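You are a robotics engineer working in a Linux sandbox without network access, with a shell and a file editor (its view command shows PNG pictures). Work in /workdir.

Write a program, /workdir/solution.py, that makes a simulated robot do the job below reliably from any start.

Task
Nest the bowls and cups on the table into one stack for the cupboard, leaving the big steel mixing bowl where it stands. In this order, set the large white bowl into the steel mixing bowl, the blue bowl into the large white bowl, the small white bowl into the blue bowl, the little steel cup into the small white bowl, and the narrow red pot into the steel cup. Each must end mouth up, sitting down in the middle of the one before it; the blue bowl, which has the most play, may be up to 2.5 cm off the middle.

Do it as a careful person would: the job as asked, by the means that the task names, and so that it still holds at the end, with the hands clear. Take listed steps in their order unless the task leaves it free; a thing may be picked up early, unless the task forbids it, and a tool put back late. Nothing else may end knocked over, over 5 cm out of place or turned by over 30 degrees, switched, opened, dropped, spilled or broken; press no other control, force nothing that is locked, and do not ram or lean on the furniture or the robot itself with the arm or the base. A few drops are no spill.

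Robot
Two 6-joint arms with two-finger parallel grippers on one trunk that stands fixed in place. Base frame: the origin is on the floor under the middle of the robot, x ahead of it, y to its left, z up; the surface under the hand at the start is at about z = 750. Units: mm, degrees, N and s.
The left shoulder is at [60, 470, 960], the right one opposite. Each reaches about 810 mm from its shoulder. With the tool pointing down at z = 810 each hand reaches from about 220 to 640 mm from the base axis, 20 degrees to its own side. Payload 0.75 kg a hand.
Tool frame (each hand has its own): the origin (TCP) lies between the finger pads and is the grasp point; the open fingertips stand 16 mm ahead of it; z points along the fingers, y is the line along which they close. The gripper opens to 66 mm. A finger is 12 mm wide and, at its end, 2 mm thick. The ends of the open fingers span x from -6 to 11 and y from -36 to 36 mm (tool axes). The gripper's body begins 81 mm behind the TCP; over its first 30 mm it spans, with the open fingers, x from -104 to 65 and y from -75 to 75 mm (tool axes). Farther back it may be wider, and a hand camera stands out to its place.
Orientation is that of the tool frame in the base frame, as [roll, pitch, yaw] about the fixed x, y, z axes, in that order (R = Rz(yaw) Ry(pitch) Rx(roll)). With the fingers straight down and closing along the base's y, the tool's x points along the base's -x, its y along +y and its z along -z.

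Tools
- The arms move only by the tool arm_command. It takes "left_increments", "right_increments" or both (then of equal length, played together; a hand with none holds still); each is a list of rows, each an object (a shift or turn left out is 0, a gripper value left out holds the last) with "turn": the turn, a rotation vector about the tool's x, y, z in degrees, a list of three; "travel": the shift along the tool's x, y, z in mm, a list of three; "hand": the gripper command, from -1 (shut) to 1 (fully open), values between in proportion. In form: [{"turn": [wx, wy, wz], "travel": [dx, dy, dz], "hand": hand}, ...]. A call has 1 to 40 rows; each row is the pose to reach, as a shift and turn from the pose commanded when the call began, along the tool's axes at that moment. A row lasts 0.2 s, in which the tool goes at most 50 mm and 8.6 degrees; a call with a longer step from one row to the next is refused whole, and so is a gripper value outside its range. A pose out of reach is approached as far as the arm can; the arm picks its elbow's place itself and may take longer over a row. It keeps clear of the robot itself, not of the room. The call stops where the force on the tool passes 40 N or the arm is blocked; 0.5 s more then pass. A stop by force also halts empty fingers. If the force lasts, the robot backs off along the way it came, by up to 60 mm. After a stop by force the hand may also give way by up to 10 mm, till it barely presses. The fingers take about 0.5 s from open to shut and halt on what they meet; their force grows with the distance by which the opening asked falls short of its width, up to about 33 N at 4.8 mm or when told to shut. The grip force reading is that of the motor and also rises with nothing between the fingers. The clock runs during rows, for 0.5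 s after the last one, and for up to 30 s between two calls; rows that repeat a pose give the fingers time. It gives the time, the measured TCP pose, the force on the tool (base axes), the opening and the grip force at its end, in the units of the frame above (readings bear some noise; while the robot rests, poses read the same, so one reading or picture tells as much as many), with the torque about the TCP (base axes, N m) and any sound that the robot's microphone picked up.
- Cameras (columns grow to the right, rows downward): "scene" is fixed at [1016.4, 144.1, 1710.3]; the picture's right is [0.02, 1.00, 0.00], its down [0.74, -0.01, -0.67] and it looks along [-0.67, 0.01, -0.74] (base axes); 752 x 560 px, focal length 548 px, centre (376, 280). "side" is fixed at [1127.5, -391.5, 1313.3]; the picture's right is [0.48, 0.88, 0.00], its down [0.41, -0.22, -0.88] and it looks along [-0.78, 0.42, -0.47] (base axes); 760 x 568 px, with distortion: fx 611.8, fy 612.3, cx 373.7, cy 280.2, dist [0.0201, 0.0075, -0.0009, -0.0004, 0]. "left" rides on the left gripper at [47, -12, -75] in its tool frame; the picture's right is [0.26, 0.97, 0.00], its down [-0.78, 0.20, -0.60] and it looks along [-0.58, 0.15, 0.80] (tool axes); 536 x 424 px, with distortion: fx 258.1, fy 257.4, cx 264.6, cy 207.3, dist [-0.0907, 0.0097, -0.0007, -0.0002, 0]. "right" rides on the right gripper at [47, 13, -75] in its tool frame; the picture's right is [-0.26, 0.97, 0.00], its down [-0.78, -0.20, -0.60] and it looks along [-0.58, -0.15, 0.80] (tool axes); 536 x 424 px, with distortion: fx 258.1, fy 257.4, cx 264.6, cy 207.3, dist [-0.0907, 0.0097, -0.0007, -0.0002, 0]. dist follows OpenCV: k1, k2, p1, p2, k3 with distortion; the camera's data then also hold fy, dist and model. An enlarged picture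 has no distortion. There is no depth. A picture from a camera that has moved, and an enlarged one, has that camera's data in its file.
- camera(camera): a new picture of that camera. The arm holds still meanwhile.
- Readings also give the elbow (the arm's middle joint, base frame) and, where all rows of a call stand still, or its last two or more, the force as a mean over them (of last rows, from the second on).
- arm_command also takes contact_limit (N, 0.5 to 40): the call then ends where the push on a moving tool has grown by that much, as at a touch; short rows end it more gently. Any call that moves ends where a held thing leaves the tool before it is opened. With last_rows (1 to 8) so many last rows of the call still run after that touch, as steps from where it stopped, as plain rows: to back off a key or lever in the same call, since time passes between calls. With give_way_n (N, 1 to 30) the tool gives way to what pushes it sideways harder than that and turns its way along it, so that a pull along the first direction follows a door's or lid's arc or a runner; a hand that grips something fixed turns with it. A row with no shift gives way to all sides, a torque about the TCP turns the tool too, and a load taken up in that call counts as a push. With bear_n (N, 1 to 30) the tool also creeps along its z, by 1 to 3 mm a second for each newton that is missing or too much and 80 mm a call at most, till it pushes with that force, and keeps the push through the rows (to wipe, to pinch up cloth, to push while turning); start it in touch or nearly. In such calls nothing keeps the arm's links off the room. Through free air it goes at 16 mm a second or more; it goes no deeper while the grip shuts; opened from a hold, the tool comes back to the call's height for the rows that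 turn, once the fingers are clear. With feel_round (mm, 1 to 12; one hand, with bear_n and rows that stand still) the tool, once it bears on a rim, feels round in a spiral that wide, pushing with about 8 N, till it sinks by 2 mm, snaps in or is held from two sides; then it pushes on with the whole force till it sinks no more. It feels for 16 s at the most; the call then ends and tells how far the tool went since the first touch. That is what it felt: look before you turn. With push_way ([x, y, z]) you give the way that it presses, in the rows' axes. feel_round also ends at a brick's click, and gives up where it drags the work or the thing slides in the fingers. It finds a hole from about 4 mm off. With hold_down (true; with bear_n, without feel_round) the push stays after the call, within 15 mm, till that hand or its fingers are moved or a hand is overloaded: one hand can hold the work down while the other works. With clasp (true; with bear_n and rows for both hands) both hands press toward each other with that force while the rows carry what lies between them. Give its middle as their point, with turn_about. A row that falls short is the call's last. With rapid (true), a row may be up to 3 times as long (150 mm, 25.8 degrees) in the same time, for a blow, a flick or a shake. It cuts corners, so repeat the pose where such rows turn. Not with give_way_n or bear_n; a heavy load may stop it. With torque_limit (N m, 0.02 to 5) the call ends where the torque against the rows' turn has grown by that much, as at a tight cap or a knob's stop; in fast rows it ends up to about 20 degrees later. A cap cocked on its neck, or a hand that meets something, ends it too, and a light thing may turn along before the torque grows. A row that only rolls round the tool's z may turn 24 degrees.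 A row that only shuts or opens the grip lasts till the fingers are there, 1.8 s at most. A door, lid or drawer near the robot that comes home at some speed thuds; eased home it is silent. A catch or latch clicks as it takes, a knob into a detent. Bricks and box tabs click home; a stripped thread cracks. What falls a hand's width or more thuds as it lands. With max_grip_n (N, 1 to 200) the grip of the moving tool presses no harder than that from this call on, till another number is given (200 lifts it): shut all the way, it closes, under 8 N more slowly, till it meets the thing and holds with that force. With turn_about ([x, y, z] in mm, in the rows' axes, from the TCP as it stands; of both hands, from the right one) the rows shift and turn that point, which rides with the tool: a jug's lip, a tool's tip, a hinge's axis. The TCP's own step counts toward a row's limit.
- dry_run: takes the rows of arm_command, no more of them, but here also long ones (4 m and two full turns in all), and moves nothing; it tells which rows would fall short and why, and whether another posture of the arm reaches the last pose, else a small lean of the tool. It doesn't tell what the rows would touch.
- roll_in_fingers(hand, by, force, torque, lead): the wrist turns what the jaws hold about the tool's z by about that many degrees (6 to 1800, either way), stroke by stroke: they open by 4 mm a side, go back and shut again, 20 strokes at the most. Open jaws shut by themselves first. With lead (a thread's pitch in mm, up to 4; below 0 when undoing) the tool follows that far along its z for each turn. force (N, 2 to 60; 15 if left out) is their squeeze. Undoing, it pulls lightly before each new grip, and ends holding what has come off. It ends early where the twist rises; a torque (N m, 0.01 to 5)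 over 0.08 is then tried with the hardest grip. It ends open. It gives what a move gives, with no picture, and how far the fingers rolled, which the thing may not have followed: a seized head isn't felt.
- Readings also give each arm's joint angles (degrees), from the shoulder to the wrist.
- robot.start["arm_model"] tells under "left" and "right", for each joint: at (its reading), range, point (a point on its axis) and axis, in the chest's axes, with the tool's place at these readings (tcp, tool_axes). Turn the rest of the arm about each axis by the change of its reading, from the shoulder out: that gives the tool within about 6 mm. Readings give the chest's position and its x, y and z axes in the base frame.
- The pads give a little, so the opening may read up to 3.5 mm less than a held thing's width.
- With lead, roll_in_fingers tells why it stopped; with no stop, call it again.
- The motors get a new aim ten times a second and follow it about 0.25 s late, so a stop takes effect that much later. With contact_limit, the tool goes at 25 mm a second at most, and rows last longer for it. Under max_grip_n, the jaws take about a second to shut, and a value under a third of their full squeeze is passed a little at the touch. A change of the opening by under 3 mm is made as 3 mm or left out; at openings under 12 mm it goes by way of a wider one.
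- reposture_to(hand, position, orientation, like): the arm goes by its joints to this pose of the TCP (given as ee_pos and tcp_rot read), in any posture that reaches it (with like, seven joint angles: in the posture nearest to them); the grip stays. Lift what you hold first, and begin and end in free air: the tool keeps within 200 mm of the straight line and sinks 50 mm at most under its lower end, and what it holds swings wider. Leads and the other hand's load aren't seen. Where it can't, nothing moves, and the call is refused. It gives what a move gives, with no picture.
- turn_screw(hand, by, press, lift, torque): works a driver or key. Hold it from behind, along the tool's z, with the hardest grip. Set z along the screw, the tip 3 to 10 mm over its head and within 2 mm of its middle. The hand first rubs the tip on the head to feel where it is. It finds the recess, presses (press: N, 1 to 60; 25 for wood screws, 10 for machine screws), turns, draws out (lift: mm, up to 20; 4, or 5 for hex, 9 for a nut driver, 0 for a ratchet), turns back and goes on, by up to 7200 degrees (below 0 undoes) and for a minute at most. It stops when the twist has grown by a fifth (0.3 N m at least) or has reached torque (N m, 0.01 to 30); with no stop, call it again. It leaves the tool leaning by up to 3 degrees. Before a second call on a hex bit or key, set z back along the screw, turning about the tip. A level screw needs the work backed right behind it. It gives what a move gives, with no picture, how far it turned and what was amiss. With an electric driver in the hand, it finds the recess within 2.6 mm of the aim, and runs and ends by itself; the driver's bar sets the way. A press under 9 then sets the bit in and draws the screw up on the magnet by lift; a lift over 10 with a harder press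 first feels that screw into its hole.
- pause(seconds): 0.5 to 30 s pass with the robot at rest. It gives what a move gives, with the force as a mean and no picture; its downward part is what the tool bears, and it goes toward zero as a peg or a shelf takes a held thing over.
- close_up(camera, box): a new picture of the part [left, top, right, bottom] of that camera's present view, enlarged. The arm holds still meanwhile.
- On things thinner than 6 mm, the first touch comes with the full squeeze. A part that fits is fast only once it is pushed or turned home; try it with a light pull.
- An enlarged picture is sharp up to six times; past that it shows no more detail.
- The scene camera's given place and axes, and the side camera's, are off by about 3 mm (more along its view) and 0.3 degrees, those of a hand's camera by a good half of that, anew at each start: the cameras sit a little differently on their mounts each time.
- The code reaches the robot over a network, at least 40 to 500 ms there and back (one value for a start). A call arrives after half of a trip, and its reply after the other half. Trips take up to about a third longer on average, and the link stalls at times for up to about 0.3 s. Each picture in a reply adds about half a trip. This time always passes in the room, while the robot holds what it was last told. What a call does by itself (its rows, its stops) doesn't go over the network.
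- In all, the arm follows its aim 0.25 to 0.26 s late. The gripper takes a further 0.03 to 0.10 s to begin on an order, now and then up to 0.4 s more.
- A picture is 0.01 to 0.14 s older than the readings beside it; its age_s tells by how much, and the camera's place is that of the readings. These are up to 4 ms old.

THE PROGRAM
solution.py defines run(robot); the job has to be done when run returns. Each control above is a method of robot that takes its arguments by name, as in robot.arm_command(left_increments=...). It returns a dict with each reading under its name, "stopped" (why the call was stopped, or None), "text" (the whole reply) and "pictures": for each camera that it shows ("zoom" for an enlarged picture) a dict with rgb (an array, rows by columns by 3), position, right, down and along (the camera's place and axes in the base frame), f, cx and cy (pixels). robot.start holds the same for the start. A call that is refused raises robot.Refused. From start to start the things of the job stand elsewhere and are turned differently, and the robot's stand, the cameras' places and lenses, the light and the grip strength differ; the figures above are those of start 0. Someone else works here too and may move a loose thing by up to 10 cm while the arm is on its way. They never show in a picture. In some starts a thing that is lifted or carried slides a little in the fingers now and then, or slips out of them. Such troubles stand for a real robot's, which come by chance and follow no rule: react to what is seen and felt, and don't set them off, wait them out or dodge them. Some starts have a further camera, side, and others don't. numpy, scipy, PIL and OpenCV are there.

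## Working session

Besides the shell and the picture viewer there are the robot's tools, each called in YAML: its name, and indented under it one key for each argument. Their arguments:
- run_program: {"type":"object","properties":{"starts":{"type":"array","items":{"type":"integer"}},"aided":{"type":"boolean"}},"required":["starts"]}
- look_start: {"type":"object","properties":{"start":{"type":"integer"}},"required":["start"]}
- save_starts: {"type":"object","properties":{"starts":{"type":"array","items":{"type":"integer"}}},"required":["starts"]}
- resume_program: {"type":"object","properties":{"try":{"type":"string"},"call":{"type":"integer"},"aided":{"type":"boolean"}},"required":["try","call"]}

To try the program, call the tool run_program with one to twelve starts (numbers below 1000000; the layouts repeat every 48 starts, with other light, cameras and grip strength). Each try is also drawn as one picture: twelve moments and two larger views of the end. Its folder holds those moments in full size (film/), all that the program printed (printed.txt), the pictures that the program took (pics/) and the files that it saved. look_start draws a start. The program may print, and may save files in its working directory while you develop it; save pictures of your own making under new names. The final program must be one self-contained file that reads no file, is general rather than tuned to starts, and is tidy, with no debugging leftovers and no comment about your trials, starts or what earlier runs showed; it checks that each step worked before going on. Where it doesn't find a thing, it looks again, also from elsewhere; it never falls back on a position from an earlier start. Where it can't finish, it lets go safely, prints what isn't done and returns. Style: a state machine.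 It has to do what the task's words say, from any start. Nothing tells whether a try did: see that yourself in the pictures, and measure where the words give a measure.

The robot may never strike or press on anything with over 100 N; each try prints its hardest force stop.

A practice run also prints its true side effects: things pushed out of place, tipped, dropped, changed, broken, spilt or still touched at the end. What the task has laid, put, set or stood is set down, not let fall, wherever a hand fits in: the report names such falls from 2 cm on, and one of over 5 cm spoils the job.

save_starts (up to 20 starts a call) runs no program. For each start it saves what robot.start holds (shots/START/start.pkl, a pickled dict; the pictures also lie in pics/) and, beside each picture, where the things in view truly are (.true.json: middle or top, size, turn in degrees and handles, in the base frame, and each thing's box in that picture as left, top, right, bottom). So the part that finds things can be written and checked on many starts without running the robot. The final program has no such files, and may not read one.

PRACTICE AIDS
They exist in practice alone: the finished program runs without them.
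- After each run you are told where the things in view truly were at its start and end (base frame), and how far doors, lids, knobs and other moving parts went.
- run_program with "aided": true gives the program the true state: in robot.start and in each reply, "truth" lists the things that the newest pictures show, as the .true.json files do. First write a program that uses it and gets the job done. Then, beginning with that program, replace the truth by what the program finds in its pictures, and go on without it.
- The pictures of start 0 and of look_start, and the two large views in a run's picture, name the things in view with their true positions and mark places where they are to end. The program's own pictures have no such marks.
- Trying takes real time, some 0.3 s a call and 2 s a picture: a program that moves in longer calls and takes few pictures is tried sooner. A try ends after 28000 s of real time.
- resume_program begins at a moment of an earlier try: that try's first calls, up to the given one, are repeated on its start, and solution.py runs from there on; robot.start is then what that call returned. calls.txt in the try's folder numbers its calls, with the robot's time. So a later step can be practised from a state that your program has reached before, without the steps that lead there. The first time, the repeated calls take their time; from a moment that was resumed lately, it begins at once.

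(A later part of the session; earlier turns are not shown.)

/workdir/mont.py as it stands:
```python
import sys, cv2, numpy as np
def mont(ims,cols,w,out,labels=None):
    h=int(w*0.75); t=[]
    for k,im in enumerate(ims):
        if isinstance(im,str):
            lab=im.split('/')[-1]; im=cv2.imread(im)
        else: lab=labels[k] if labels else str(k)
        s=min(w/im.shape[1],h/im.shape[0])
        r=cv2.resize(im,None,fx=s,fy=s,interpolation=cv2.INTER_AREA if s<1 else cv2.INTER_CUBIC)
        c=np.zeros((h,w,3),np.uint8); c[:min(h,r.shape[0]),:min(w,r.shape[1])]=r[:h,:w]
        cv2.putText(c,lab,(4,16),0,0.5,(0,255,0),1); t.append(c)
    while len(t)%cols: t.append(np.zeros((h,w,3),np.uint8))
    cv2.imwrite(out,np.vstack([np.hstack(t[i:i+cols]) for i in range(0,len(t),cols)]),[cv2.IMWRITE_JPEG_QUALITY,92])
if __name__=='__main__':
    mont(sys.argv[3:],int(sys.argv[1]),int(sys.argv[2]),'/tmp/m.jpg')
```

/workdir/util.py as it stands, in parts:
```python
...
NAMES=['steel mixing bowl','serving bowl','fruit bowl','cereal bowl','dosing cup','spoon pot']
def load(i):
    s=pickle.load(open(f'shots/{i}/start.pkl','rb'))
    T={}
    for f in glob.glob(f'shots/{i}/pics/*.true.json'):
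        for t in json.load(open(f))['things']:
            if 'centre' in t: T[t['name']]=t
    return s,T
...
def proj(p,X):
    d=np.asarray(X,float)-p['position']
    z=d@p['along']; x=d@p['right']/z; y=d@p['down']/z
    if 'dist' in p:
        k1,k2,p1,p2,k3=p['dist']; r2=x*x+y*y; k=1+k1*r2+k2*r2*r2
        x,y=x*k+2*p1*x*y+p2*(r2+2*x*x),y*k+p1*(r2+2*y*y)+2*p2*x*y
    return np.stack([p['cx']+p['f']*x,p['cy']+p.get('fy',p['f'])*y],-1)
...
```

View /tmp/m.jpg

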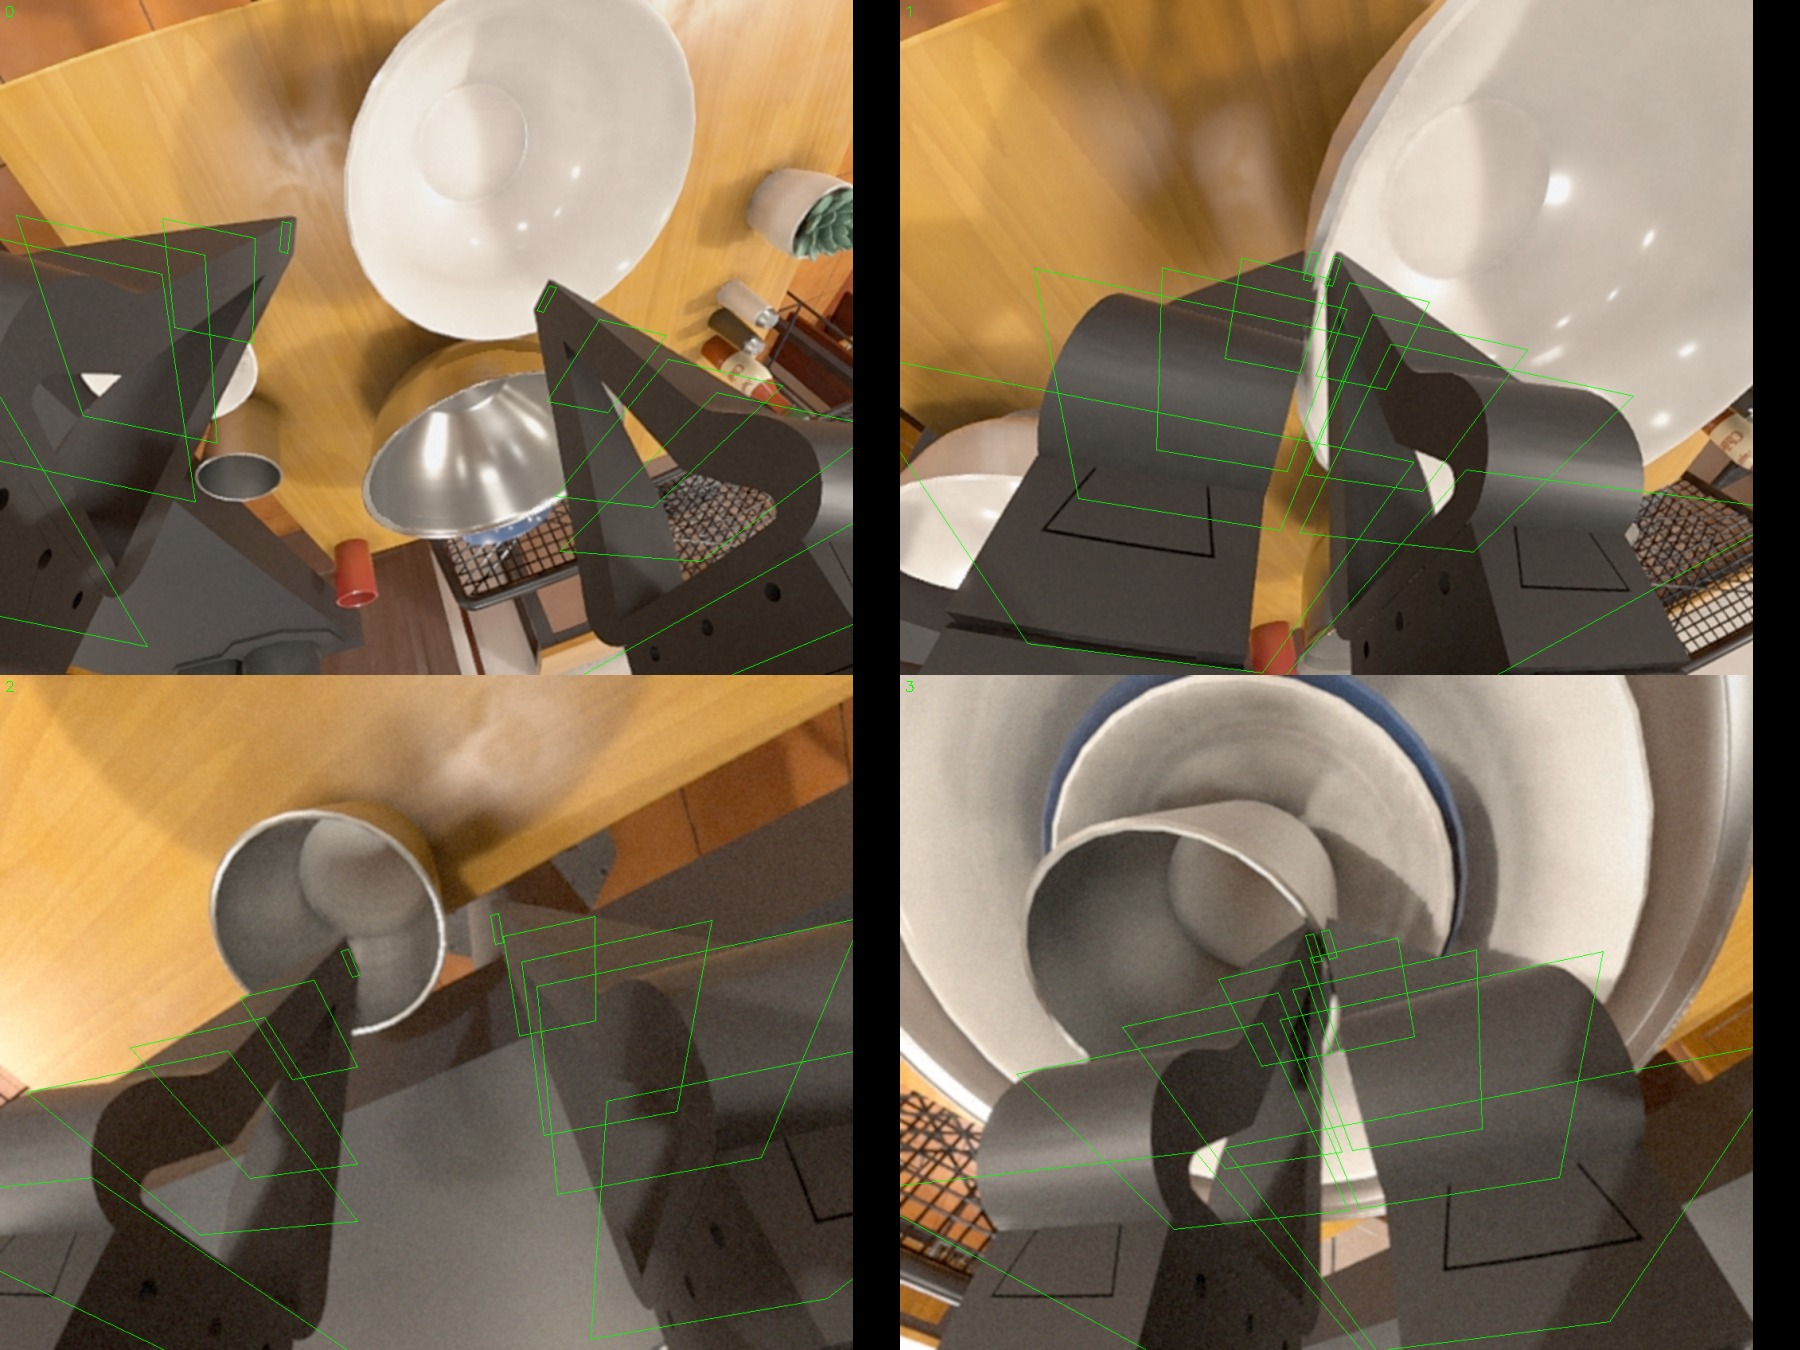

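```bash
cd /workdir && ls && cat >> util.py <<'E'
from scipy.spatial.transform import Rotation as Rot
def camtool(o,p,h):
    R=Rot.from_euler('xyz',o[h+'_tcp_rot'],degrees=True).as_matrix()
    q=dict(p); q['position']=R.T@(p['position']-o[h+'_ee_pos'])
    for k in ('right','down','along'): q[k]=R.T@p[k]
    return q
E
python3 - <<'E'
from util import *
from mont import mont
ims=[]
for i in range(12):
    s,T=load(i); h='left' if i%2 else 'right'
    p=s['pictures'][h]; q=camtool(s,p,h); im=p['rgb'][:,:,::-1].copy()
    for sg in (1,-1):
        uv=proj(q,[[-5,sg*33,16],[5,sg*33,16],[5,sg*35,16]])
        cv2.polylines(im,[(uv*16).astype(np.int32)],False,(0,255,0),1,cv2.LINE_AA,4)
    a=np.linspace(0,6.283,60)
    for n,R in zip(NAMES,(130,102,70,63,38.5,31.5)):
        c=T[n]['centre']; X=np.c_[c[0]+R*np.cos(a),c[1]+R*np.sin(a),a*0+T[n]['foot_top_z'][1]]
        for u in proj(p,X):
            if abs(u).max()<1000: cv2.circle(im,(int(u[0]),int(u[1])),1,(255,0,255),-1)
    ims.append(im)
mont(ims,4,500,'/tmp/m.jpg')
E
```

```text
exp1.py
exp2.py
kin0.py
lib0.py
mont.py
pics
prof.py
runs
shots
solution.py
start0
util.py
```

View /tmp/m.jpg

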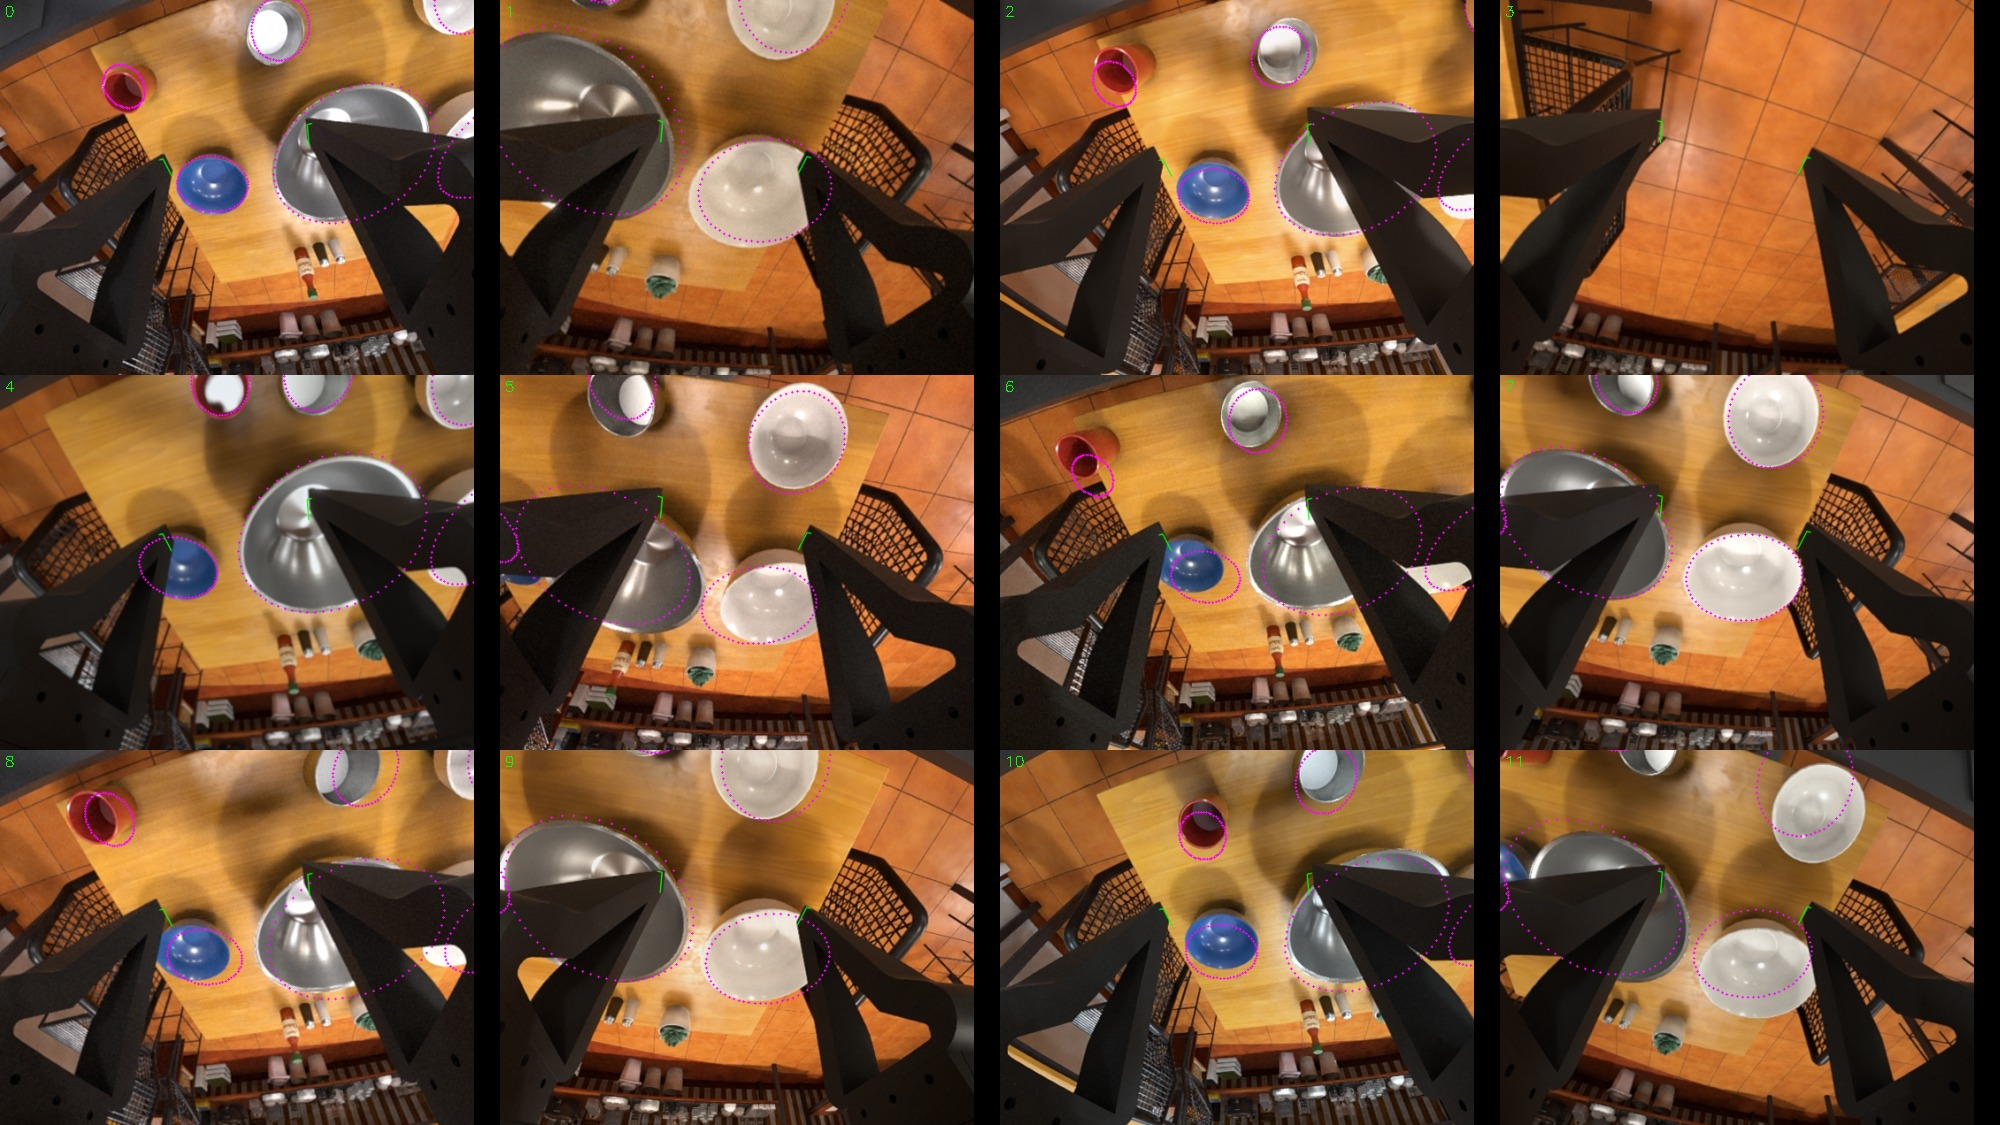

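```bash
mkdir -p /workdir/src && cd /workdir && cat > src/a_head.py <<'E'
"""Nest five bowls and cups, in order, in the steel mixing bowl.

Every vessel is known by its rim, a circle of known size. Rims are fitted to the
edges in the pictures; the same fits tell how far a hand truly is from where its
motors say, and how a vessel sits in the fingers. A vessel is pinched by its wall,
carried over the stack, lowered under the eye of the hand's camera and let go when
it sits. A state machine (class Job) checks each step before it takes the next.
"""
from dataclasses import dataclass, replace

import cv2
import numpy as np
from scipy.spatial.transform import Rotation

TABLE_Z = 750.0
UP = np.array([0.0, 0.0, 1.0])
HANDS = ("left", "right")


# ---------------------------------------------------------------- the vessels

@dataclass(frozen=True)
class Vessel:
    """Shape (mm) of a vessel, and how it is held and nested."""
    name: str
    colour: str
    outline: tuple    # (height, outer radius), from the foot to the rim
    lip: float        # width of the rim's top
    seat: float       # height of its foot over the foot of the vessel it sits in
    play: float       # how far off that vessel's middle it may end
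    lean: float       # slope of the wall under the rim, degrees
    bite: float       # how far the fingertips reach down the wall
    weight: float     # N

    @property
    def height(self):
        return self.outline[-1][0]

    @property
    def radius(self):
        return self.outline[-1][1]


MIXING_BOWL = Vessel("steel mixing bowl", "steel", ((0, 52), (25, 85), (65, 111), (119, 123), (124, 130)),
                     lip=8.0, seat=0, play=0, lean=0, bite=0, weight=0)
LARGE_BOWL = Vessel("large white bowl", "white", ((0, 41), (10, 45), (35, 73), (65, 90), (116, 102)),
                    lip=4.0, seat=4, play=12, lean=12, bite=32, weight=6.0)
BLUE_BOWL = Vessel("blue bowl", "blue", ((0, 30), (8, 33), (22, 51), (42, 63), (71, 70)),
                   lip=4.0, seat=11, play=18, lean=13, bite=22, weight=2.7)
SMALL_BOWL = Vessel("small white bowl", "white", ((0, 26), (8, 29), (22, 45), (42, 56), (69, 63)),
                    lip=4.0, seat=11, play=9, lean=12, bite=15, weight=2.2)
STEEL_CUP = Vessel("steel cup", "steel", ((0, 34), (75, 38.5)),
                   lip=2.0, seat=18, play=9, lean=3, bite=20, weight=1.2)
RED_POT = Vessel("red pot", "red", ((0, 29.5), (85, 31.5)),
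                 lip=3.0, seat=4, play=8, lean=1.5, bite=14, weight=1.5)
STACK = (MIXING_BOWL, LARGE_BOWL, BLUE_BOWL, SMALL_BOWL, STEEL_CUP, RED_POT)


# ------------------------------------------------------------------- geometry

def unit(v):
    return v / np.maximum(np.linalg.norm(v, axis=-1, keepdims=True), 1e-9)


def turn(axis, degrees):
    """Rotation matrix about the x (0), y (1) or z (2) axis."""
    c, s = np.cos(np.radians(degrees)), np.sin(np.radians(degrees))
    return np.roll([[1, 0, 0], [0, c, -s], [0, s, c]], (axis, axis), (0, 1))


def pose(rotation, position):
    matrix = np.eye(4)
    matrix[:3, :3], matrix[:3, 3] = rotation, position
    return matrix


def shifted(frame, offset):
    return pose(frame[:3, :3], frame[:3, 3] + offset)


def apply(frame, points):
    return np.asarray(points, float) @ frame[:3, :3].T + frame[:3, 3]


def twist(motion, pivot):
    """The rigid motion [shift in mm, turn in degrees] about a pivot."""
    rotation = Rotation.from_rotvec(motion[3:], degrees=True).as_matrix()
    return pose(rotation, pivot + motion[:3] - rotation @ pivot)


def motion_between(start, end):
    """The [shift, turn] that takes one pose to another."""
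    rotation = Rotation.from_matrix(end[:3, :3] @ start[:3, :3].T)
    return np.r_[end[:3, 3] - start[:3, 3], rotation.as_rotvec(degrees=True)]


def angle_between(a, b):
    return float(np.degrees(np.arccos(np.clip(a @ b, -1, 1))))


@dataclass(frozen=True, eq=False)
class Rim:
    """Where a vessel is: the middle of its rim and the way its mouth faces."""
    vessel: Vessel
    centre: np.ndarray
    axis: np.ndarray

    @property
    def tilt(self):
        return angle_between(self.axis, UP)

    @property
    def foot(self):
        return self.centre - self.vessel.height * self.axis

    def moved(self, frame):
        return Rim(self.vessel, apply(frame, self.centre), frame[:3, :3] @ self.axis)

    def spokes(self, count):
        """Unit vectors from the middle to evenly spaced points of the rim."""
        first = unit(np.cross(self.axis, np.eye(3)[np.argmin(np.abs(self.axis))]))
        angles = np.arange(count)[:, None] * 2 * np.pi / count
        return np.cos(angles) * first + np.sin(angles) * np.cross(self.axis, first)

    def cylindrical(self, points):
        """Height over the foot and distance from the axis."""
        offset = points - self.foot
        height = offset @ self.axis
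        return height, np.sqrt(np.maximum((offset ** 2).sum(-1) - height ** 2, 0))

    def hides(self, eye, points):
        """Which of the points lie behind this vessel's wall, seen from the eye."""
        levels, radii = np.transpose(self.vessel.outline)
        height, distance = self.cylindrical(points)
        rise = self.cylindrical(eye)[0] - height
        beside = (height > 0) & (height < levels[-1])
        inside = beside & (distance < np.interp(height, levels, radii))
        outside = (beside & ~inside) | (height <= 0)
        for level, radius in self.vessel.outline:
            share = (level - height) / np.where(np.abs(rise) < 1e-6, 1e-6, rise)
            crosses = (share > 0) & (share < 1)
            within = self.cylindrical(points + share[..., None] * (eye - points))[1] < radius
            inside, outside = inside | (crosses & within), outside | (crosses & ~within)
        return inside & outside

E
cat > src/b_vision.py <<'E'

# --------------------------------------------------------------------- vision

# Sections of a finger in the tool frame: z, least x, most x, thickness.
FINGER = ((16, -5, 7, 2), (-10, -12, 13, 15), (-30, -19, 19, 22), (-42, -22, 24, 32), (-58, -28, 27, 30))


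def ramp(value, low, high):
    return np.clip((value - low) / (high - low), 0, 1)


def camera_pose(picture):
    axes = np.column_stack([picture["right"], picture["down"], picture["along"]])
    return pose(Rotation.from_matrix(axes).as_matrix(), picture["position"])


class View:
    """A picture with its camera, and the colour and edge maps made from it."""

    def __init__(self, picture):
        self.frame = camera_pose(picture)
        self.focal = np.array([picture["f"], picture.get("fy", picture["f"])])
        self.middle = np.array([picture["cx"], picture["cy"]]) - 0.5
        self.dist = picture.get("dist", np.zeros(5))
        self.rgb = cv2.GaussianBlur(np.asarray(picture["rgb"], np.float32), (0, 0), 0.7)
        self.size = np.array(self.rgb.shape[1::-1])
        self.clear = np.pad(np.ones(self.size[::-1] - 6, np.uint8), 3)
        red, green, blue = cv2.split(self.rgb)
        least, most = self.rgb.min(2), self.rgb.max(2)
        grey = ramp((most - least) / (most + 10), 0.42, 0.25)
        # How well a pixel matches a colour, and a shade in which a rim of that colour stands out.
        self.match = {
            "steel": grey,
            "white": grey * ramp(least, 70, 120),
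            "blue": ramp((blue - red) / (most + 10), 0.02, 0.2),
            "red": ramp((red - green) / (most + 10), 0.25, 0.45)
            * ramp((green - blue) / (most - least + 5), 0.32, 0.2),
        }
        self.shade = {"steel": least, "white": least, "blue": blue - 0.8 * red,
                      "red": red - 1.6 * green + 0.6 * blue, "light": self.rgb.mean(2)}
        self._slopes = {}

    @property
    def eye(self):
        return self.frame[:3, 3]

    def project(self, points):
        local = (points - self.eye) @ self.frame[:3, :3]
        depth = np.maximum(local[..., 2], 0.5 * np.hypot(local[..., 0], local[..., 1]) + 1e-6)
        x, y = local[..., 0] / depth, local[..., 1] / depth
        k1, k2, p1, p2, k3 = self.dist
        r2 = x * x + y * y
        gain = 1 + r2 * (k1 + r2 * (k2 + r2 * k3)) + 2 * (p1 * y + p2 * x)
        return np.stack([x * gain + p2 * r2, y * gain + p1 * r2], -1) * self.focal + self.middle

    def mask_fingers(self, tool, gap):
        for side in (1, -1):
            sections = [self.project(apply(tool, [(x, side * (gap / 2 + y), z)
                                                  for x in (least, most) for y in (0, thickness)]))
                        for z, least, most, thickness in FINGER]
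            for pair in zip(sections, sections[1:]):
                hull = cv2.convexHull(np.vstack(pair).astype(np.int32))
                cv2.fillConvexPoly(self.clear, hull, 0)
                cv2.polylines(self.clear, [hull], True, 0, 16)

    def at(self, image, pixels):
        index = np.clip(np.rint(pixels).astype(int), 0, self.size - 1)
        return image[index[..., 1], index[..., 0]]

    def sees(self, points, obstacles):
        seen = self.at(self.clear, self.project(points)) > 0
        for rim in obstacles:
            seen &= ~rim.hides(self.eye, points)
        return seen

    def slope(self, shade, spread=0):
        """Gradient of a shade; with a spread, levelled to about unit size and smeared."""
        if (shade, spread) not in self._slopes:
            slope = np.dstack([cv2.Sobel(self.shade[shade], -1, *way, scale=1 / 8) for way in ((1, 0), (0, 1))])
            if spread:
                slope /= np.linalg.norm(slope, axis=2, keepdims=True) + 6
                slope = cv2.GaussianBlur(slope, (0, 0), spread) * np.float32(np.hypot(1, 0.7 * spread))
            self._slopes[shade, spread] = slope
        return self._slopes[shade, spread]


@dataclass
class Contour:
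    """Visible points of one edge of a rim, with normals that point off the rim's top."""
    shade: str
    colour: str
    worth: float
    points: np.ndarray
    pixels: np.ndarray
    normals: np.ndarray
    share: float


def contours(view, rim, obstacles, count=96):
    """The outer and the inner edge of a rim."""
    vessel, spokes = rim.vessel, rim.spokes(count)
    others = [other for other in obstacles if other.vessel is not vessel]
    edges = []
    for radius, way, shade, worth in ((vessel.radius, 1, vessel.colour, 1.0),
                                      (vessel.radius - vessel.lip, -1, "light", 1.0 if vessel.radius < 50 else 0.3)):
        points = rim.centre + radius * spokes
        pixels = view.project(points)
        along = view.project(points + np.cross(rim.axis, spokes)) - pixels
        normals = unit(along[:, ::-1] * [1, -1])
        across = ((view.project(points + spokes) - pixels) * normals).sum(1, keepdims=True)
        normals *= way * np.sign(across)
        # Blur pushes the two edges of a rim apart where it is thinner than three pixels.
        pixels = pixels + normals * 0.25 * np.maximum(3 - vessel.lip * np.abs(across), 0)
        seen = view.sees(points, others) & view.sees(points + 1.5 * way * spokes, others)
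        edges.append(Contour(shade, vessel.colour, worth, points[seen], pixels[seen], normals[seen], seen.mean()))
    return edges


def edge_candidates(view, edge, reach, keep=4):
    """Offsets along the normals, and weights, of the likeliest edges near a contour."""
    steps = np.arange(-reach - 1, reach + 2)
    probes = (edge.pixels[:, None] + steps[:, None] * edge.normals[:, None]).astype(np.float32)
    slope = cv2.remap(view.slope(edge.shade), probes, None, cv2.INTER_LINEAR)
    fall = -(slope * edge.normals[:, None]).sum(2)
    square = ramp(fall / (np.linalg.norm(slope, axis=2) + 1e-3), 0.8, 0.96)
    colour = np.maximum(*(view.at(view.match[edge.colour], probes - back * edge.normals[:, None]) for back in (1, 3)))
    strength = np.maximum(fall - 1, 0)
    weight = strength / (strength + 5) * square * (0.25 + 0.75 * colour) * view.at(view.clear, probes)
    before, here, after = fall[:, :-2], fall[:, 1:-1], fall[:, 2:]
    weight = weight[:, 1:-1] * ((here >= before) & (here > after))
    offset = steps[1:-1] + np.clip(0.5 * (after - before) / np.maximum(2 * here - before - after, 1e-3), -1, 1)
    best = np.argsort(-weight, axis=1)[:, :keep]
    return np.take_along_axis(offset, best, 1), np.take_along_axis(weight, best, 1)


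def pixel_flow(view, points, pivot):
    """How the points' pixels move with a small [shift, turn] about the pivot."""
    nudges = [np.broadcast_to(axis, points.shape) for axis in np.eye(3)]
    nudges += [np.radians(np.cross(axis, points - pivot)) for axis in np.eye(3)]
    return np.moveaxis(view.project(points + 0.1 * np.array(nudges)) - view.project(points), 0, -1) * 10


def support(view, rim, obstacles):
    """The share of a rim that is in view, and how well the picture's edges bear it out."""
    edges = [edge for edge in contours(view, rim, obstacles) if edge.worth == 1 and len(edge.points) > 3]
    scores = [0.0]
    for edge in edges:
        offset, weight = edge_candidates(view, edge, 4)
        slack = 1.2 + 0.4 * view.focal[0] / np.linalg.norm(edge.points - view.eye, axis=1, keepdims=True)
        scores.append(float(np.mean((ramp(weight, 0.05, 0.35) * (np.abs(offset) < slack)).max(1))))
    return (edges[0].share if edges else 0.0), max(scores)


def best_guesses(view, edges, flows, spread, keep=40):
    """Of many random motions (in standard deviations), those that lay the contours on edges."""
    random = np.random.default_rng(0)
    guesses = random.normal(size=(2500, flows[0].shape[2])) * random.uniform(0.2, 1.4, (2500, 1))
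    score = -0.25 * (guesses ** 2).sum(1)
    for edge, flow in zip(edges, flows):
        if edge.worth == 1:
            pixels = edge.pixels[::2] + np.moveaxis(flow[::2] @ guesses.T, 2, 0)
            fall = -(view.at(view.slope(edge.shade, spread), pixels) * edge.normals[::2]).sum(2)
            score += (np.clip(fall, 0, 0.8) * view.at(view.clear, pixels)).sum(1)
    return np.vstack([np.zeros(guesses.shape[1]), guesses[np.argsort(-score)[:keep]]])


def fit_rims(view, rims, obstacles, pivot, doubt):
    """The rigid motion of the rims that lays them on the picture's edges.

    The columns of doubt are the [shift, turn] about the pivot by which they may be off.
    """
    estimate = np.zeros(doubt.shape[1])
    for stage, widths in enumerate(((5, 4, 3, 2.5, 2, 1.5, 1.5), (2.5, 2, 1.5, 1.2), (1.2, 1.0, 1.0))):
        motion = twist(doubt @ estimate, pivot)
        placed = [rim.moved(motion) for rim in rims]
        edges = [edge for rim in placed for edge in contours(view, rim, placed + obstacles) if len(edge.points) > 3]
        if not edges:
            break
        flows = [pixel_flow(view, edge.points, apply(motion, pivot)) @ doubt for edge in edges]
        jacobian = np.vstack([np.einsum("ni,nip->np", edge.normals, flow) for edge, flow in zip(edges, flows)])
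        trials, reach = estimate[None], 6
        if stage == 0:
            reach = int(np.clip(3 * np.median(np.linalg.norm(jacobian, axis=1)), 6, 45))
            trials = best_guesses(view, edges, flows, 4 if reach > 15 else 2)
        found = [edge_candidates(view, edge, reach, keep=6) for edge in edges]
        offset = np.vstack([pair[0] for pair in found])
        weight = np.vstack([pair[1] for pair in found])
        worth = np.concatenate([np.full(len(edge.points), edge.worth) for edge in edges])
        for width in np.minimum(widths, reach / 3):
            miss = offset - ((trials - estimate) @ jacobian.T)[..., None]
            pull = weight * np.exp(-0.5 * (miss / width) ** 2)
            total = pull.sum(2)
            trust = 0.5 * worth * total / (total + 0.25) / width ** 2
            weighted = trust[:, None] * jacobian.T
            push = weighted @ ((pull * miss).sum(2) / (total + 1e-9))[..., None] - trials[..., None]
            trials = trials + np.linalg.solve(weighted @ jacobian + np.eye(len(estimate)), push)[..., 0]
        score = np.log1p(pull.max(2) / 0.25) @ worth - (trials ** 2).sum(1)
        estimate = trials[np.argmax(score)]
    return twist(doubt @ estimate, pivot)


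def refit(view, rim, obstacles, doubt, pivot=None):
    """One rim, fitted by itself; doubt is a matrix as for fit_rims, or its diagonal."""
    doubt = np.diag(doubt) if np.ndim(doubt) == 1 else doubt
    others = [other for other in obstacles if other.vessel is not rim.vessel]
    return rim.moved(fit_rims(view, [rim], others, rim.centre if pivot is None else pivot, doubt))


def filling(view, rim, centres, obstacles):
    """For the rim put at each of the centres, how much of its mouth shows its colour."""
    disc = np.vstack([share * rim.vessel.radius * rim.spokes(count) for share, count in ((0.4, 5), (0.8, 11))])
    points = centres[..., None, :] + disc
    seen = view.sees(points, obstacles)
    match = view.at(view.match[rim.vessel.colour], view.project(points))
    return (match * seen).sum(-1) / np.maximum(seen.sum(-1), 5)


def search(view, rim, obstacles, span):
    """Look for an upright vessel within span (x, y) of a rim. Gives the best place and its merit."""
    vessel = rim.vessel
    others = [other for other in obstacles if other.vessel is not vessel]
    step = max(3.0, vessel.radius / 14)
    xs, ys = np.meshgrid(*(np.arange(-reach, reach + 1, step) for reach in span))
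    centres = rim.centre + np.column_stack([xs.ravel(), ys.ravel(), np.zeros(xs.size)])
    for other in others:
        if abs(other.foot[2] - rim.foot[2]) < 3:
            room = 0.75 * (other.vessel.radius + vessel.radius)
            centres = centres[np.linalg.norm((centres - other.centre)[:, :2], axis=1) > room]
    centres = centres[filling(view, rim, centres, []) > 0.35]
    spokes = rim.spokes(24)
    points = centres[:, None] + vessel.radius * spokes
    seen = view.sees(points, others)
    pixels = view.project(points)
    normals = unit(view.project(points + spokes) - pixels)
    spread = int(np.clip(0.6 * step * view.focal[0] / np.linalg.norm(rim.centre - view.eye), 1, 4))
    fall = -(view.at(view.slope(vessel.colour, spread), pixels) * normals).sum(2)
    if vessel is STEEL_CUP:
        inner = view.project(points - vessel.lip * spokes) - normals
        fall = np.maximum(fall, (view.at(view.slope("light", spread), inner) * normals).sum(2))
    score = (np.clip(fall, 0, 0.6) * seen).sum(1) / (seen.sum(1) + 6)
    best, merit = None, 0.0
    for _ in range(5):
        if not np.any(score > 0.1):
            break
        centre = centres[np.argmax(score)]
        score[np.linalg.norm(centres - centre, axis=1) < 0.4 * vessel.radius] = 0
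        found = refit(view, replace(rim, centre=centre), others, [step, step, 1, 0, 0, 0])
        share, borne = support(view, found, others)
        value = borne * ramp(share, 0.1, 0.5) * ramp(filling(view, found, found.centre, others), 0.2, 0.7)
        if value > merit:
            best, merit = found, float(value)
    return best, merit

E
cat > dev.py <<'E'
import glob
from util import *
from mont import mont
import types,sys
_m=types.ModuleType('sol'); sys.modules['sol']=_m
exec(compile(''.join(open(f).read() for f in sorted(glob.glob('/workdir/src/*.py'))),'sol','exec'),_m.__dict__)
globals().update({k:v for k,v in _m.__dict__.items() if not k.startswith('__')})
np.set_printoptions(precision=2,suppress=True,linewidth=200)
def true_rims(T): return [Rim(v,np.r_[T[n]['centre'][:2],T[n]['foot_top_z'][0]+v.height],UP) for v,n in zip(STACK,NAMES)]
def draw(view,rims,obst=(),col=(0,255,0),im=None,s=2):
    if im is None:
        im=cv2.resize(view.rgb[:,:,::-1].clip(0,255).astype(np.uint8),None,fx=s,fy=s,interpolation=cv2.INTER_CUBIC)
    for r in rims:
        for e in contours(view,r,list(rims)+list(obst)):
            if e.worth<1: continue
            for u in (e.pixels+0.5)*s-0.5: cv2.circle(im,(int(u[0]*16),int(u[1]*16)),24,col,-1,cv2.LINE_AA,4)
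    return im
E
cat > t_scene.py <<'E'
from dev import *
import time
cam=sys.argv[1]; E=[]; M=[]; t0=time.time()
for i in range(60):
    s,T=load(i); v=View(s['pictures'][cam]); tr=true_rims(T); found=[]; e=[];m=[]
    for k in (0,1,2,3,5,4):
        ves=STACK[k]
        r,merit=search(v,Rim(ves,np.array([470,0,750+ves.height]),UP),found,(300,500))
        if r is not None and merit>0.4: found.append(r)
        e.append(np.linalg.norm((r.centre-tr[k].centre)[:2]) if r else 999); m.append(merit)
    E.append(e);M.append(m)
    if max(e)>16 or min(m)<0.6: print(i,np.round(e),np.array(m))
print(np.median(E,0),np.median(M,0),(time.time()-t0)/60)
E
python3 t_scene.py scene
```

```text
1 [ 9.  8.  7. 11. 11. 12.] [0.97 0.54 0.95 1.   1.   0.72]
2 [ 9.  9.  8. 11.  9. 10.] [0.95 0.59 0.94 1.   0.99 0.83]
3 [ 7. 10.  5. 11.  5.  8.] [0.95 0.53 0.61 1.   1.   0.92]
4 [5. 4. 7. 5. 5. 5.] [0.93 0.46 1.   1.   0.96 0.97]
5 [4. 2. 5. 2. 4. 3.] [0.89 0.55 1.   1.   1.   1.  ]
6 [ 7.  9. 10.  7. 10.  9.] [0.87 0.59 1.   1.   1.   0.98]
7 [2. 5. 6. 3. 5. 3.] [0.92 0.44 1.   1.   0.99 0.98]
10 [ 6.  9. 10.  8.  9.  9.] [0.9  0.46 1.   1.   0.88 1.  ]
12 [  5.   7.   8.   5.   5. 540.] [0.92 0.46 1.   1.   0.99 1.  ]
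16 [2. 5. 4. 4. 4. 3.] [0.91 0.51 1.   1.   1.   1.  ]
19 [3. 5. 6. 2. 4. 2.] [0.91 0.43 1.   1.   0.96 0.9 ]
20 [3. 1. 6. 3. 5. 3.] [0.82 0.46 1.   1.   1.   0.92]
22 [6. 6. 9. 7. 9. 7.] [0.93 0.59 1.   1.   1.   0.98]
29 [5. 7. 4. 6. 5. 6.] [0.92 0.39 0.99 1.   0.91 0.97]
34 [0. 3. 3. 2. 2. 1.] [0.9  0.43 1.   1.   0.99 0.87]
40 [ 7.  8.  5. 10.  8.  9.] [0.94 0.52 0.82 1.   1.   0.84]
41 [2. 1. 0. 3. 1. 2.] [0.91 0.43 1.   1.   1.   0.98]
42 [2. 2. 1. 1. 1. 1.] [0.86 0.55 1.   0.99 1.   0.85]
47 [2. 4. 3. 0. 1. 2.] [0.94 0.5  1.   1.   1.   0.97]
48 [7. 7. 8. 7. 7. 7.] [0.96 0.49 1.   0.98 0.96 0.98]
52 [0. 4. 3. 1. 0. 0.] [0.97 0.48 1.   1.   1.   0.86]
55 [3. 1. 2. 1. 3. 3.] [0.89 0.48 1.   1.   0.97 0.94]
56 [3. 7. 4. 4. 2. 3.] [0.95 0.39 1.   1.   0.99 1.  ]
57 [6. 7. 7. 6. 7. 6.] [0.87 0.4  1.   1.   1.   0.99]
59 [4. 0. 3. 1. 2. 2.] [0.79 0.5  1.   1.   0.95 0.98]
[4.46 6.32 5.2  5.12 5.12 4.99] [0.91 0.68 1.   1.   1.   0.96] 2.3916382074356077
```

```bash
cd /workdir && cat > t_cal.py <<'E'
from dev import *
import time
H=np.zeros((18,18)); g=np.zeros(18); C=[]; t0=time.time()
for i in range(60):
    s,T=load(i); tr=true_rims(T)
    for cam in ('scene','side','left','right'):
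        v=View(s['pictures'][cam])
        if cam in HANDS:
            tool=pose(Rot.from_euler('xyz',s[cam+'_tcp_rot'],degrees=True).as_matrix(),s[cam+'_ee_pos'])
            if abs(tool[1,3])>400: continue
            v.mask_fingers(tool,66); piv=tool[:3,3]; D=np.diag([7,7,7,3,3,3.])
        else: piv=v.eye; D=np.diag([4,4,4,.3,.3,.3])
        M=fit_rims(v,tr,[],piv,D); pl=[r.moved(M) for r in tr]
        su=np.array([support(v,r,pl) for r in pl]); q=su[:,0]@su[:,1]/su[:,0].sum()
        if cam in HANDS:
            m=motion_between(tool,np.linalg.inv(M)@tool); C.append(np.r_[i,cam=='left',m,q])
            if q<0.75 or i<4: print(i,cam,m,round(q,2))
        if q<0.6: continue
        A=[];b=[]
        for k,r in enumerate(pl):
            for w,e in enumerate(contours(v,r,pl)):
                if len(e.points)<4: continue
                off,wt=edge_candidates(v,e,4); o=off[:,0]; ok=wt[:,0]>0.3
                J=np.einsum('ni,nip->np',e.normals,pixel_flow(v,e.points,piv)); X=np.zeros((len(o),18))
                X[:,k+6*w]=(J[:,:3]*unit(e.points-r.centre)).sum(1)
                if w==0 or k>3: X[:,12+k]=J[:,:3]@r.axis
                A.append(np.c_[J@D,X][ok]*e.worth); b.append(o[ok]*e.worth)
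        A=np.vstack(A); b=np.concatenate(b); N=A.T@A; N[:6,:6]+=np.eye(6)*4; r_=A.T@b
        K=N[6:,:6]@np.linalg.inv(N[:6,:6]); H+=N[6:,6:]-K@N[:6,6:]; g+=r_[6:]-K@r_[:6]
x=np.linalg.solve(H,g)
print('R',x[:6]+[v.radius for v in STACK]); print('Rin',x[6:12]+[v.radius-v.lip for v in STACK]); print('H',x[12:]+[v.height for v in STACK])
C=np.array(C)
for l in (0,1): c=C[(C[:,1]==l)&(C[:,-1]>0.7)]; print(l,len(c),c[:,2:].mean(0),c[:,2:].std(0)); print(np.corrcoef(c[:,2:8].T)[:3,3:])
print(time.time()-t0)
E
python3 t_cal.py
```

```text
0 right [-5.17 -3.77  4.01  1.92 -0.01 -0.78] 0.9
1 left [-1.73 12.63  3.07 -0.31  2.3   0.53] 0.81
1 right [ 0.36  1.42 -2.11 -0.12 -2.08 -0.37] 0.89
2 left [-2.84  9.71 -1.03 -0.52  1.07 -2.03] 0.78
2 right [ 6.26 -1.56 -6.   -2.02 -0.57  2.26] 0.88
3 right [-1.19 -3.9  -2.85  0.66 -2.44  1.43] 0.93
48 left [-2.5  11.06 -1.78  1.95  0.81 -3.18] 0.71
50 left [-0.26  4.11  0.64  0.29  1.52 -2.08] 0.72
R [129.54 104.52  71.51  63.8   39.91  31.99]
Rin [122.86  99.86  67.41  58.99  37.38  28.77]
H [125.67 117.14  71.52  69.77  76.57  86.25]
0 59 [-1.36 -0.73  1.36  0.45 -0.41 -0.06  0.92] [3.44 5.05 2.61 1.71 2.23 2.18 0.03]
[[-0.8  -0.27  0.07]
 [ 0.06 -0.59  0.26]
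 [ 0.45  0.47 -0.41]]
1 46 [-2.    5.32  0.29 -0.59  0.43  0.03  0.83] [4.1  5.09 2.47 2.03 1.53 2.45 0.05]
[[ 0.84 -0.34 -0.39]
 [ 0.41  0.04 -0.26]
 [-0.16  0.39  0.08]]
62.60757493972778
```

```bash
cd /workdir && python3 - <<'E'
s=open('src/a_head.py').read()
s=s.replace("(119, 123), (124, 130)),\n                     lip=8.0","(119, 123), (124.7, 129.6)),\n                     lip=6.7")
s=s.replace("((0, 41), (10, 45), (35, 73), (65, 90), (116, 102)),\n                    lip=4.0","((0, 42), (10, 46), (35, 74), (65, 91), (116, 104.4)),\n                    lip=4.6")
s=s.replace("(22, 51), (42, 63), (71, 70)),\n                   lip=4.0","(22, 51), (42, 64), (71, 71.5)),\n                   lip=4.3")
s=s.replace("(69, 63)),\n                    lip=4.0","(69, 63.7)),\n                    lip=4.4")
s=s.replace("((0, 34), (75, 38.5)),\n                   lip=2.0","((0, 35), (75, 39.8)),\n                   lip=2.2")
s=s.replace("((0, 29.5), (85, 31.5))","((0, 30), (85, 31.8))")
open('src/a_head.py','w').write(s)
E
(python3 t_cal.py | tail -13 &  python3 t_scene.py scene > /tmp/o1; wait; cat /tmp/o1; python3 t_scene.py side)
```

```text
3 right [-0.37 -1.81 -2.96  0.24 -2.38  1.18] 0.94
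R [129.51 104.69  71.59  63.89  39.97  32.  ]
Rin [122.93  99.99  67.45  59.    37.44  28.78]
H [126.04 117.53  71.87  70.16  76.9   86.56]
0 59 [-1.32 -0.79  1.8   0.48 -0.45 -0.11  0.96] [3.34 4.53 2.48 1.59 2.22 2.21 0.02]
[[-0.81 -0.31  0.08]
 [ 0.27 -0.57  0.15]
 [ 0.42  0.44 -0.24]]
1 46 [-1.36  2.15  1.3   0.01  0.51  0.11  0.92] [3.56 3.83 2.2  2.03 1.57 2.42 0.03]
[[ 0.88 -0.42 -0.32]
 [ 0.7   0.13 -0.4 ]
 [-0.32  0.39  0.18]]
66.84970808029175
[4.31 5.01 4.87 4.93 5.11 4.59] [0.92 1.   1.   1.   1.   0.98] 2.095828290780385
1 [ 6. 16.  6. 12.  7.  8.] [0.87 1.   1.   1.   0.96 0.88]
4 [  7.  16.   5. 999.  19. 568.] [0.82 1.   1.   0.   0.98 0.23]
8 [10. 14.  8. 19. 17. 18.] [0.83 0.99 1.   1.   0.9  0.99]
14 [ 7.  4. 10.  5. 12.  8.] [0.91 1.   0.2  1.   0.92 0.99]
15 [ 8. 20.  8. 17. 10. 13.] [0.78 1.   1.   1.   0.93 1.  ]
16 [4. 6. 7. 6. 5. 5.] [0.58 0.69 0.98 0.84 0.98 0.92]
17 [ 9.  9. 13.  6.  8.  8.] [0.79 0.42 0.99 0.86 0.91 1.  ]
20 [ 4.  5.  4. 10.  5.  6.] [0.96 1.   1.   1.   0.97 0.54]
22 [7. 8. 7. 6. 5. 5.] [0.59 0.73 0.97 0.48 0.92 1.  ]
25 [3. 2. 6. 2. 1. 1.] [0.93 0.14 1.   1.   0.97 1.  ]
29 [20. 12.  3. 14.  6.  8.] [0.31 0.99 1.   0.99 0.92 0.99]
33 [  2.   1.   1.   1.   5. 653.] [0.89 1.   1.   0.97 0.94 0.4 ]
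36 [20. 15. 39. 14. 22. 17.] [0.65 1.   0.9  0.7  0.96 0.96]
41 [  1.   1. 999.   2.   3. 506.] [0.94 1.   0.   1.   0.82 0.64]
45 [ 4.  2. 10.  3.  9.  6.] [0.57 1.   0.99 0.66 0.97 0.81]
47 [3. 4. 1. 3. 5. 8.] [0.96 0.99 1.   0.97 0.98 0.19]
49 [  3.   3.   2.   4.  12. 318.] [0.96 1.   1.   1.   0.96 0.21]
50 [  5.   5.   3.   8.   4. 307.] [0.94 1.   1.   0.93 0.82 0.36]
52 [11. 10.  9.  8. 11.  9.] [0.6  0.64 0.99 0.69 0.83 1.  ]
56 [3. 2. 9. 3. 5. 4.] [0.92 0.47 0.99 1.   0.92 1.  ]
57 [17.  8.  3.  8.  3.  5.] [0.33 0.99 1.   1.   0.99 1.  ]
[4.45 4.9  4.4  5.87 4.77 5.21] [0.87 1.   1.   1.   0.96 0.96] 2.711343264579773
```

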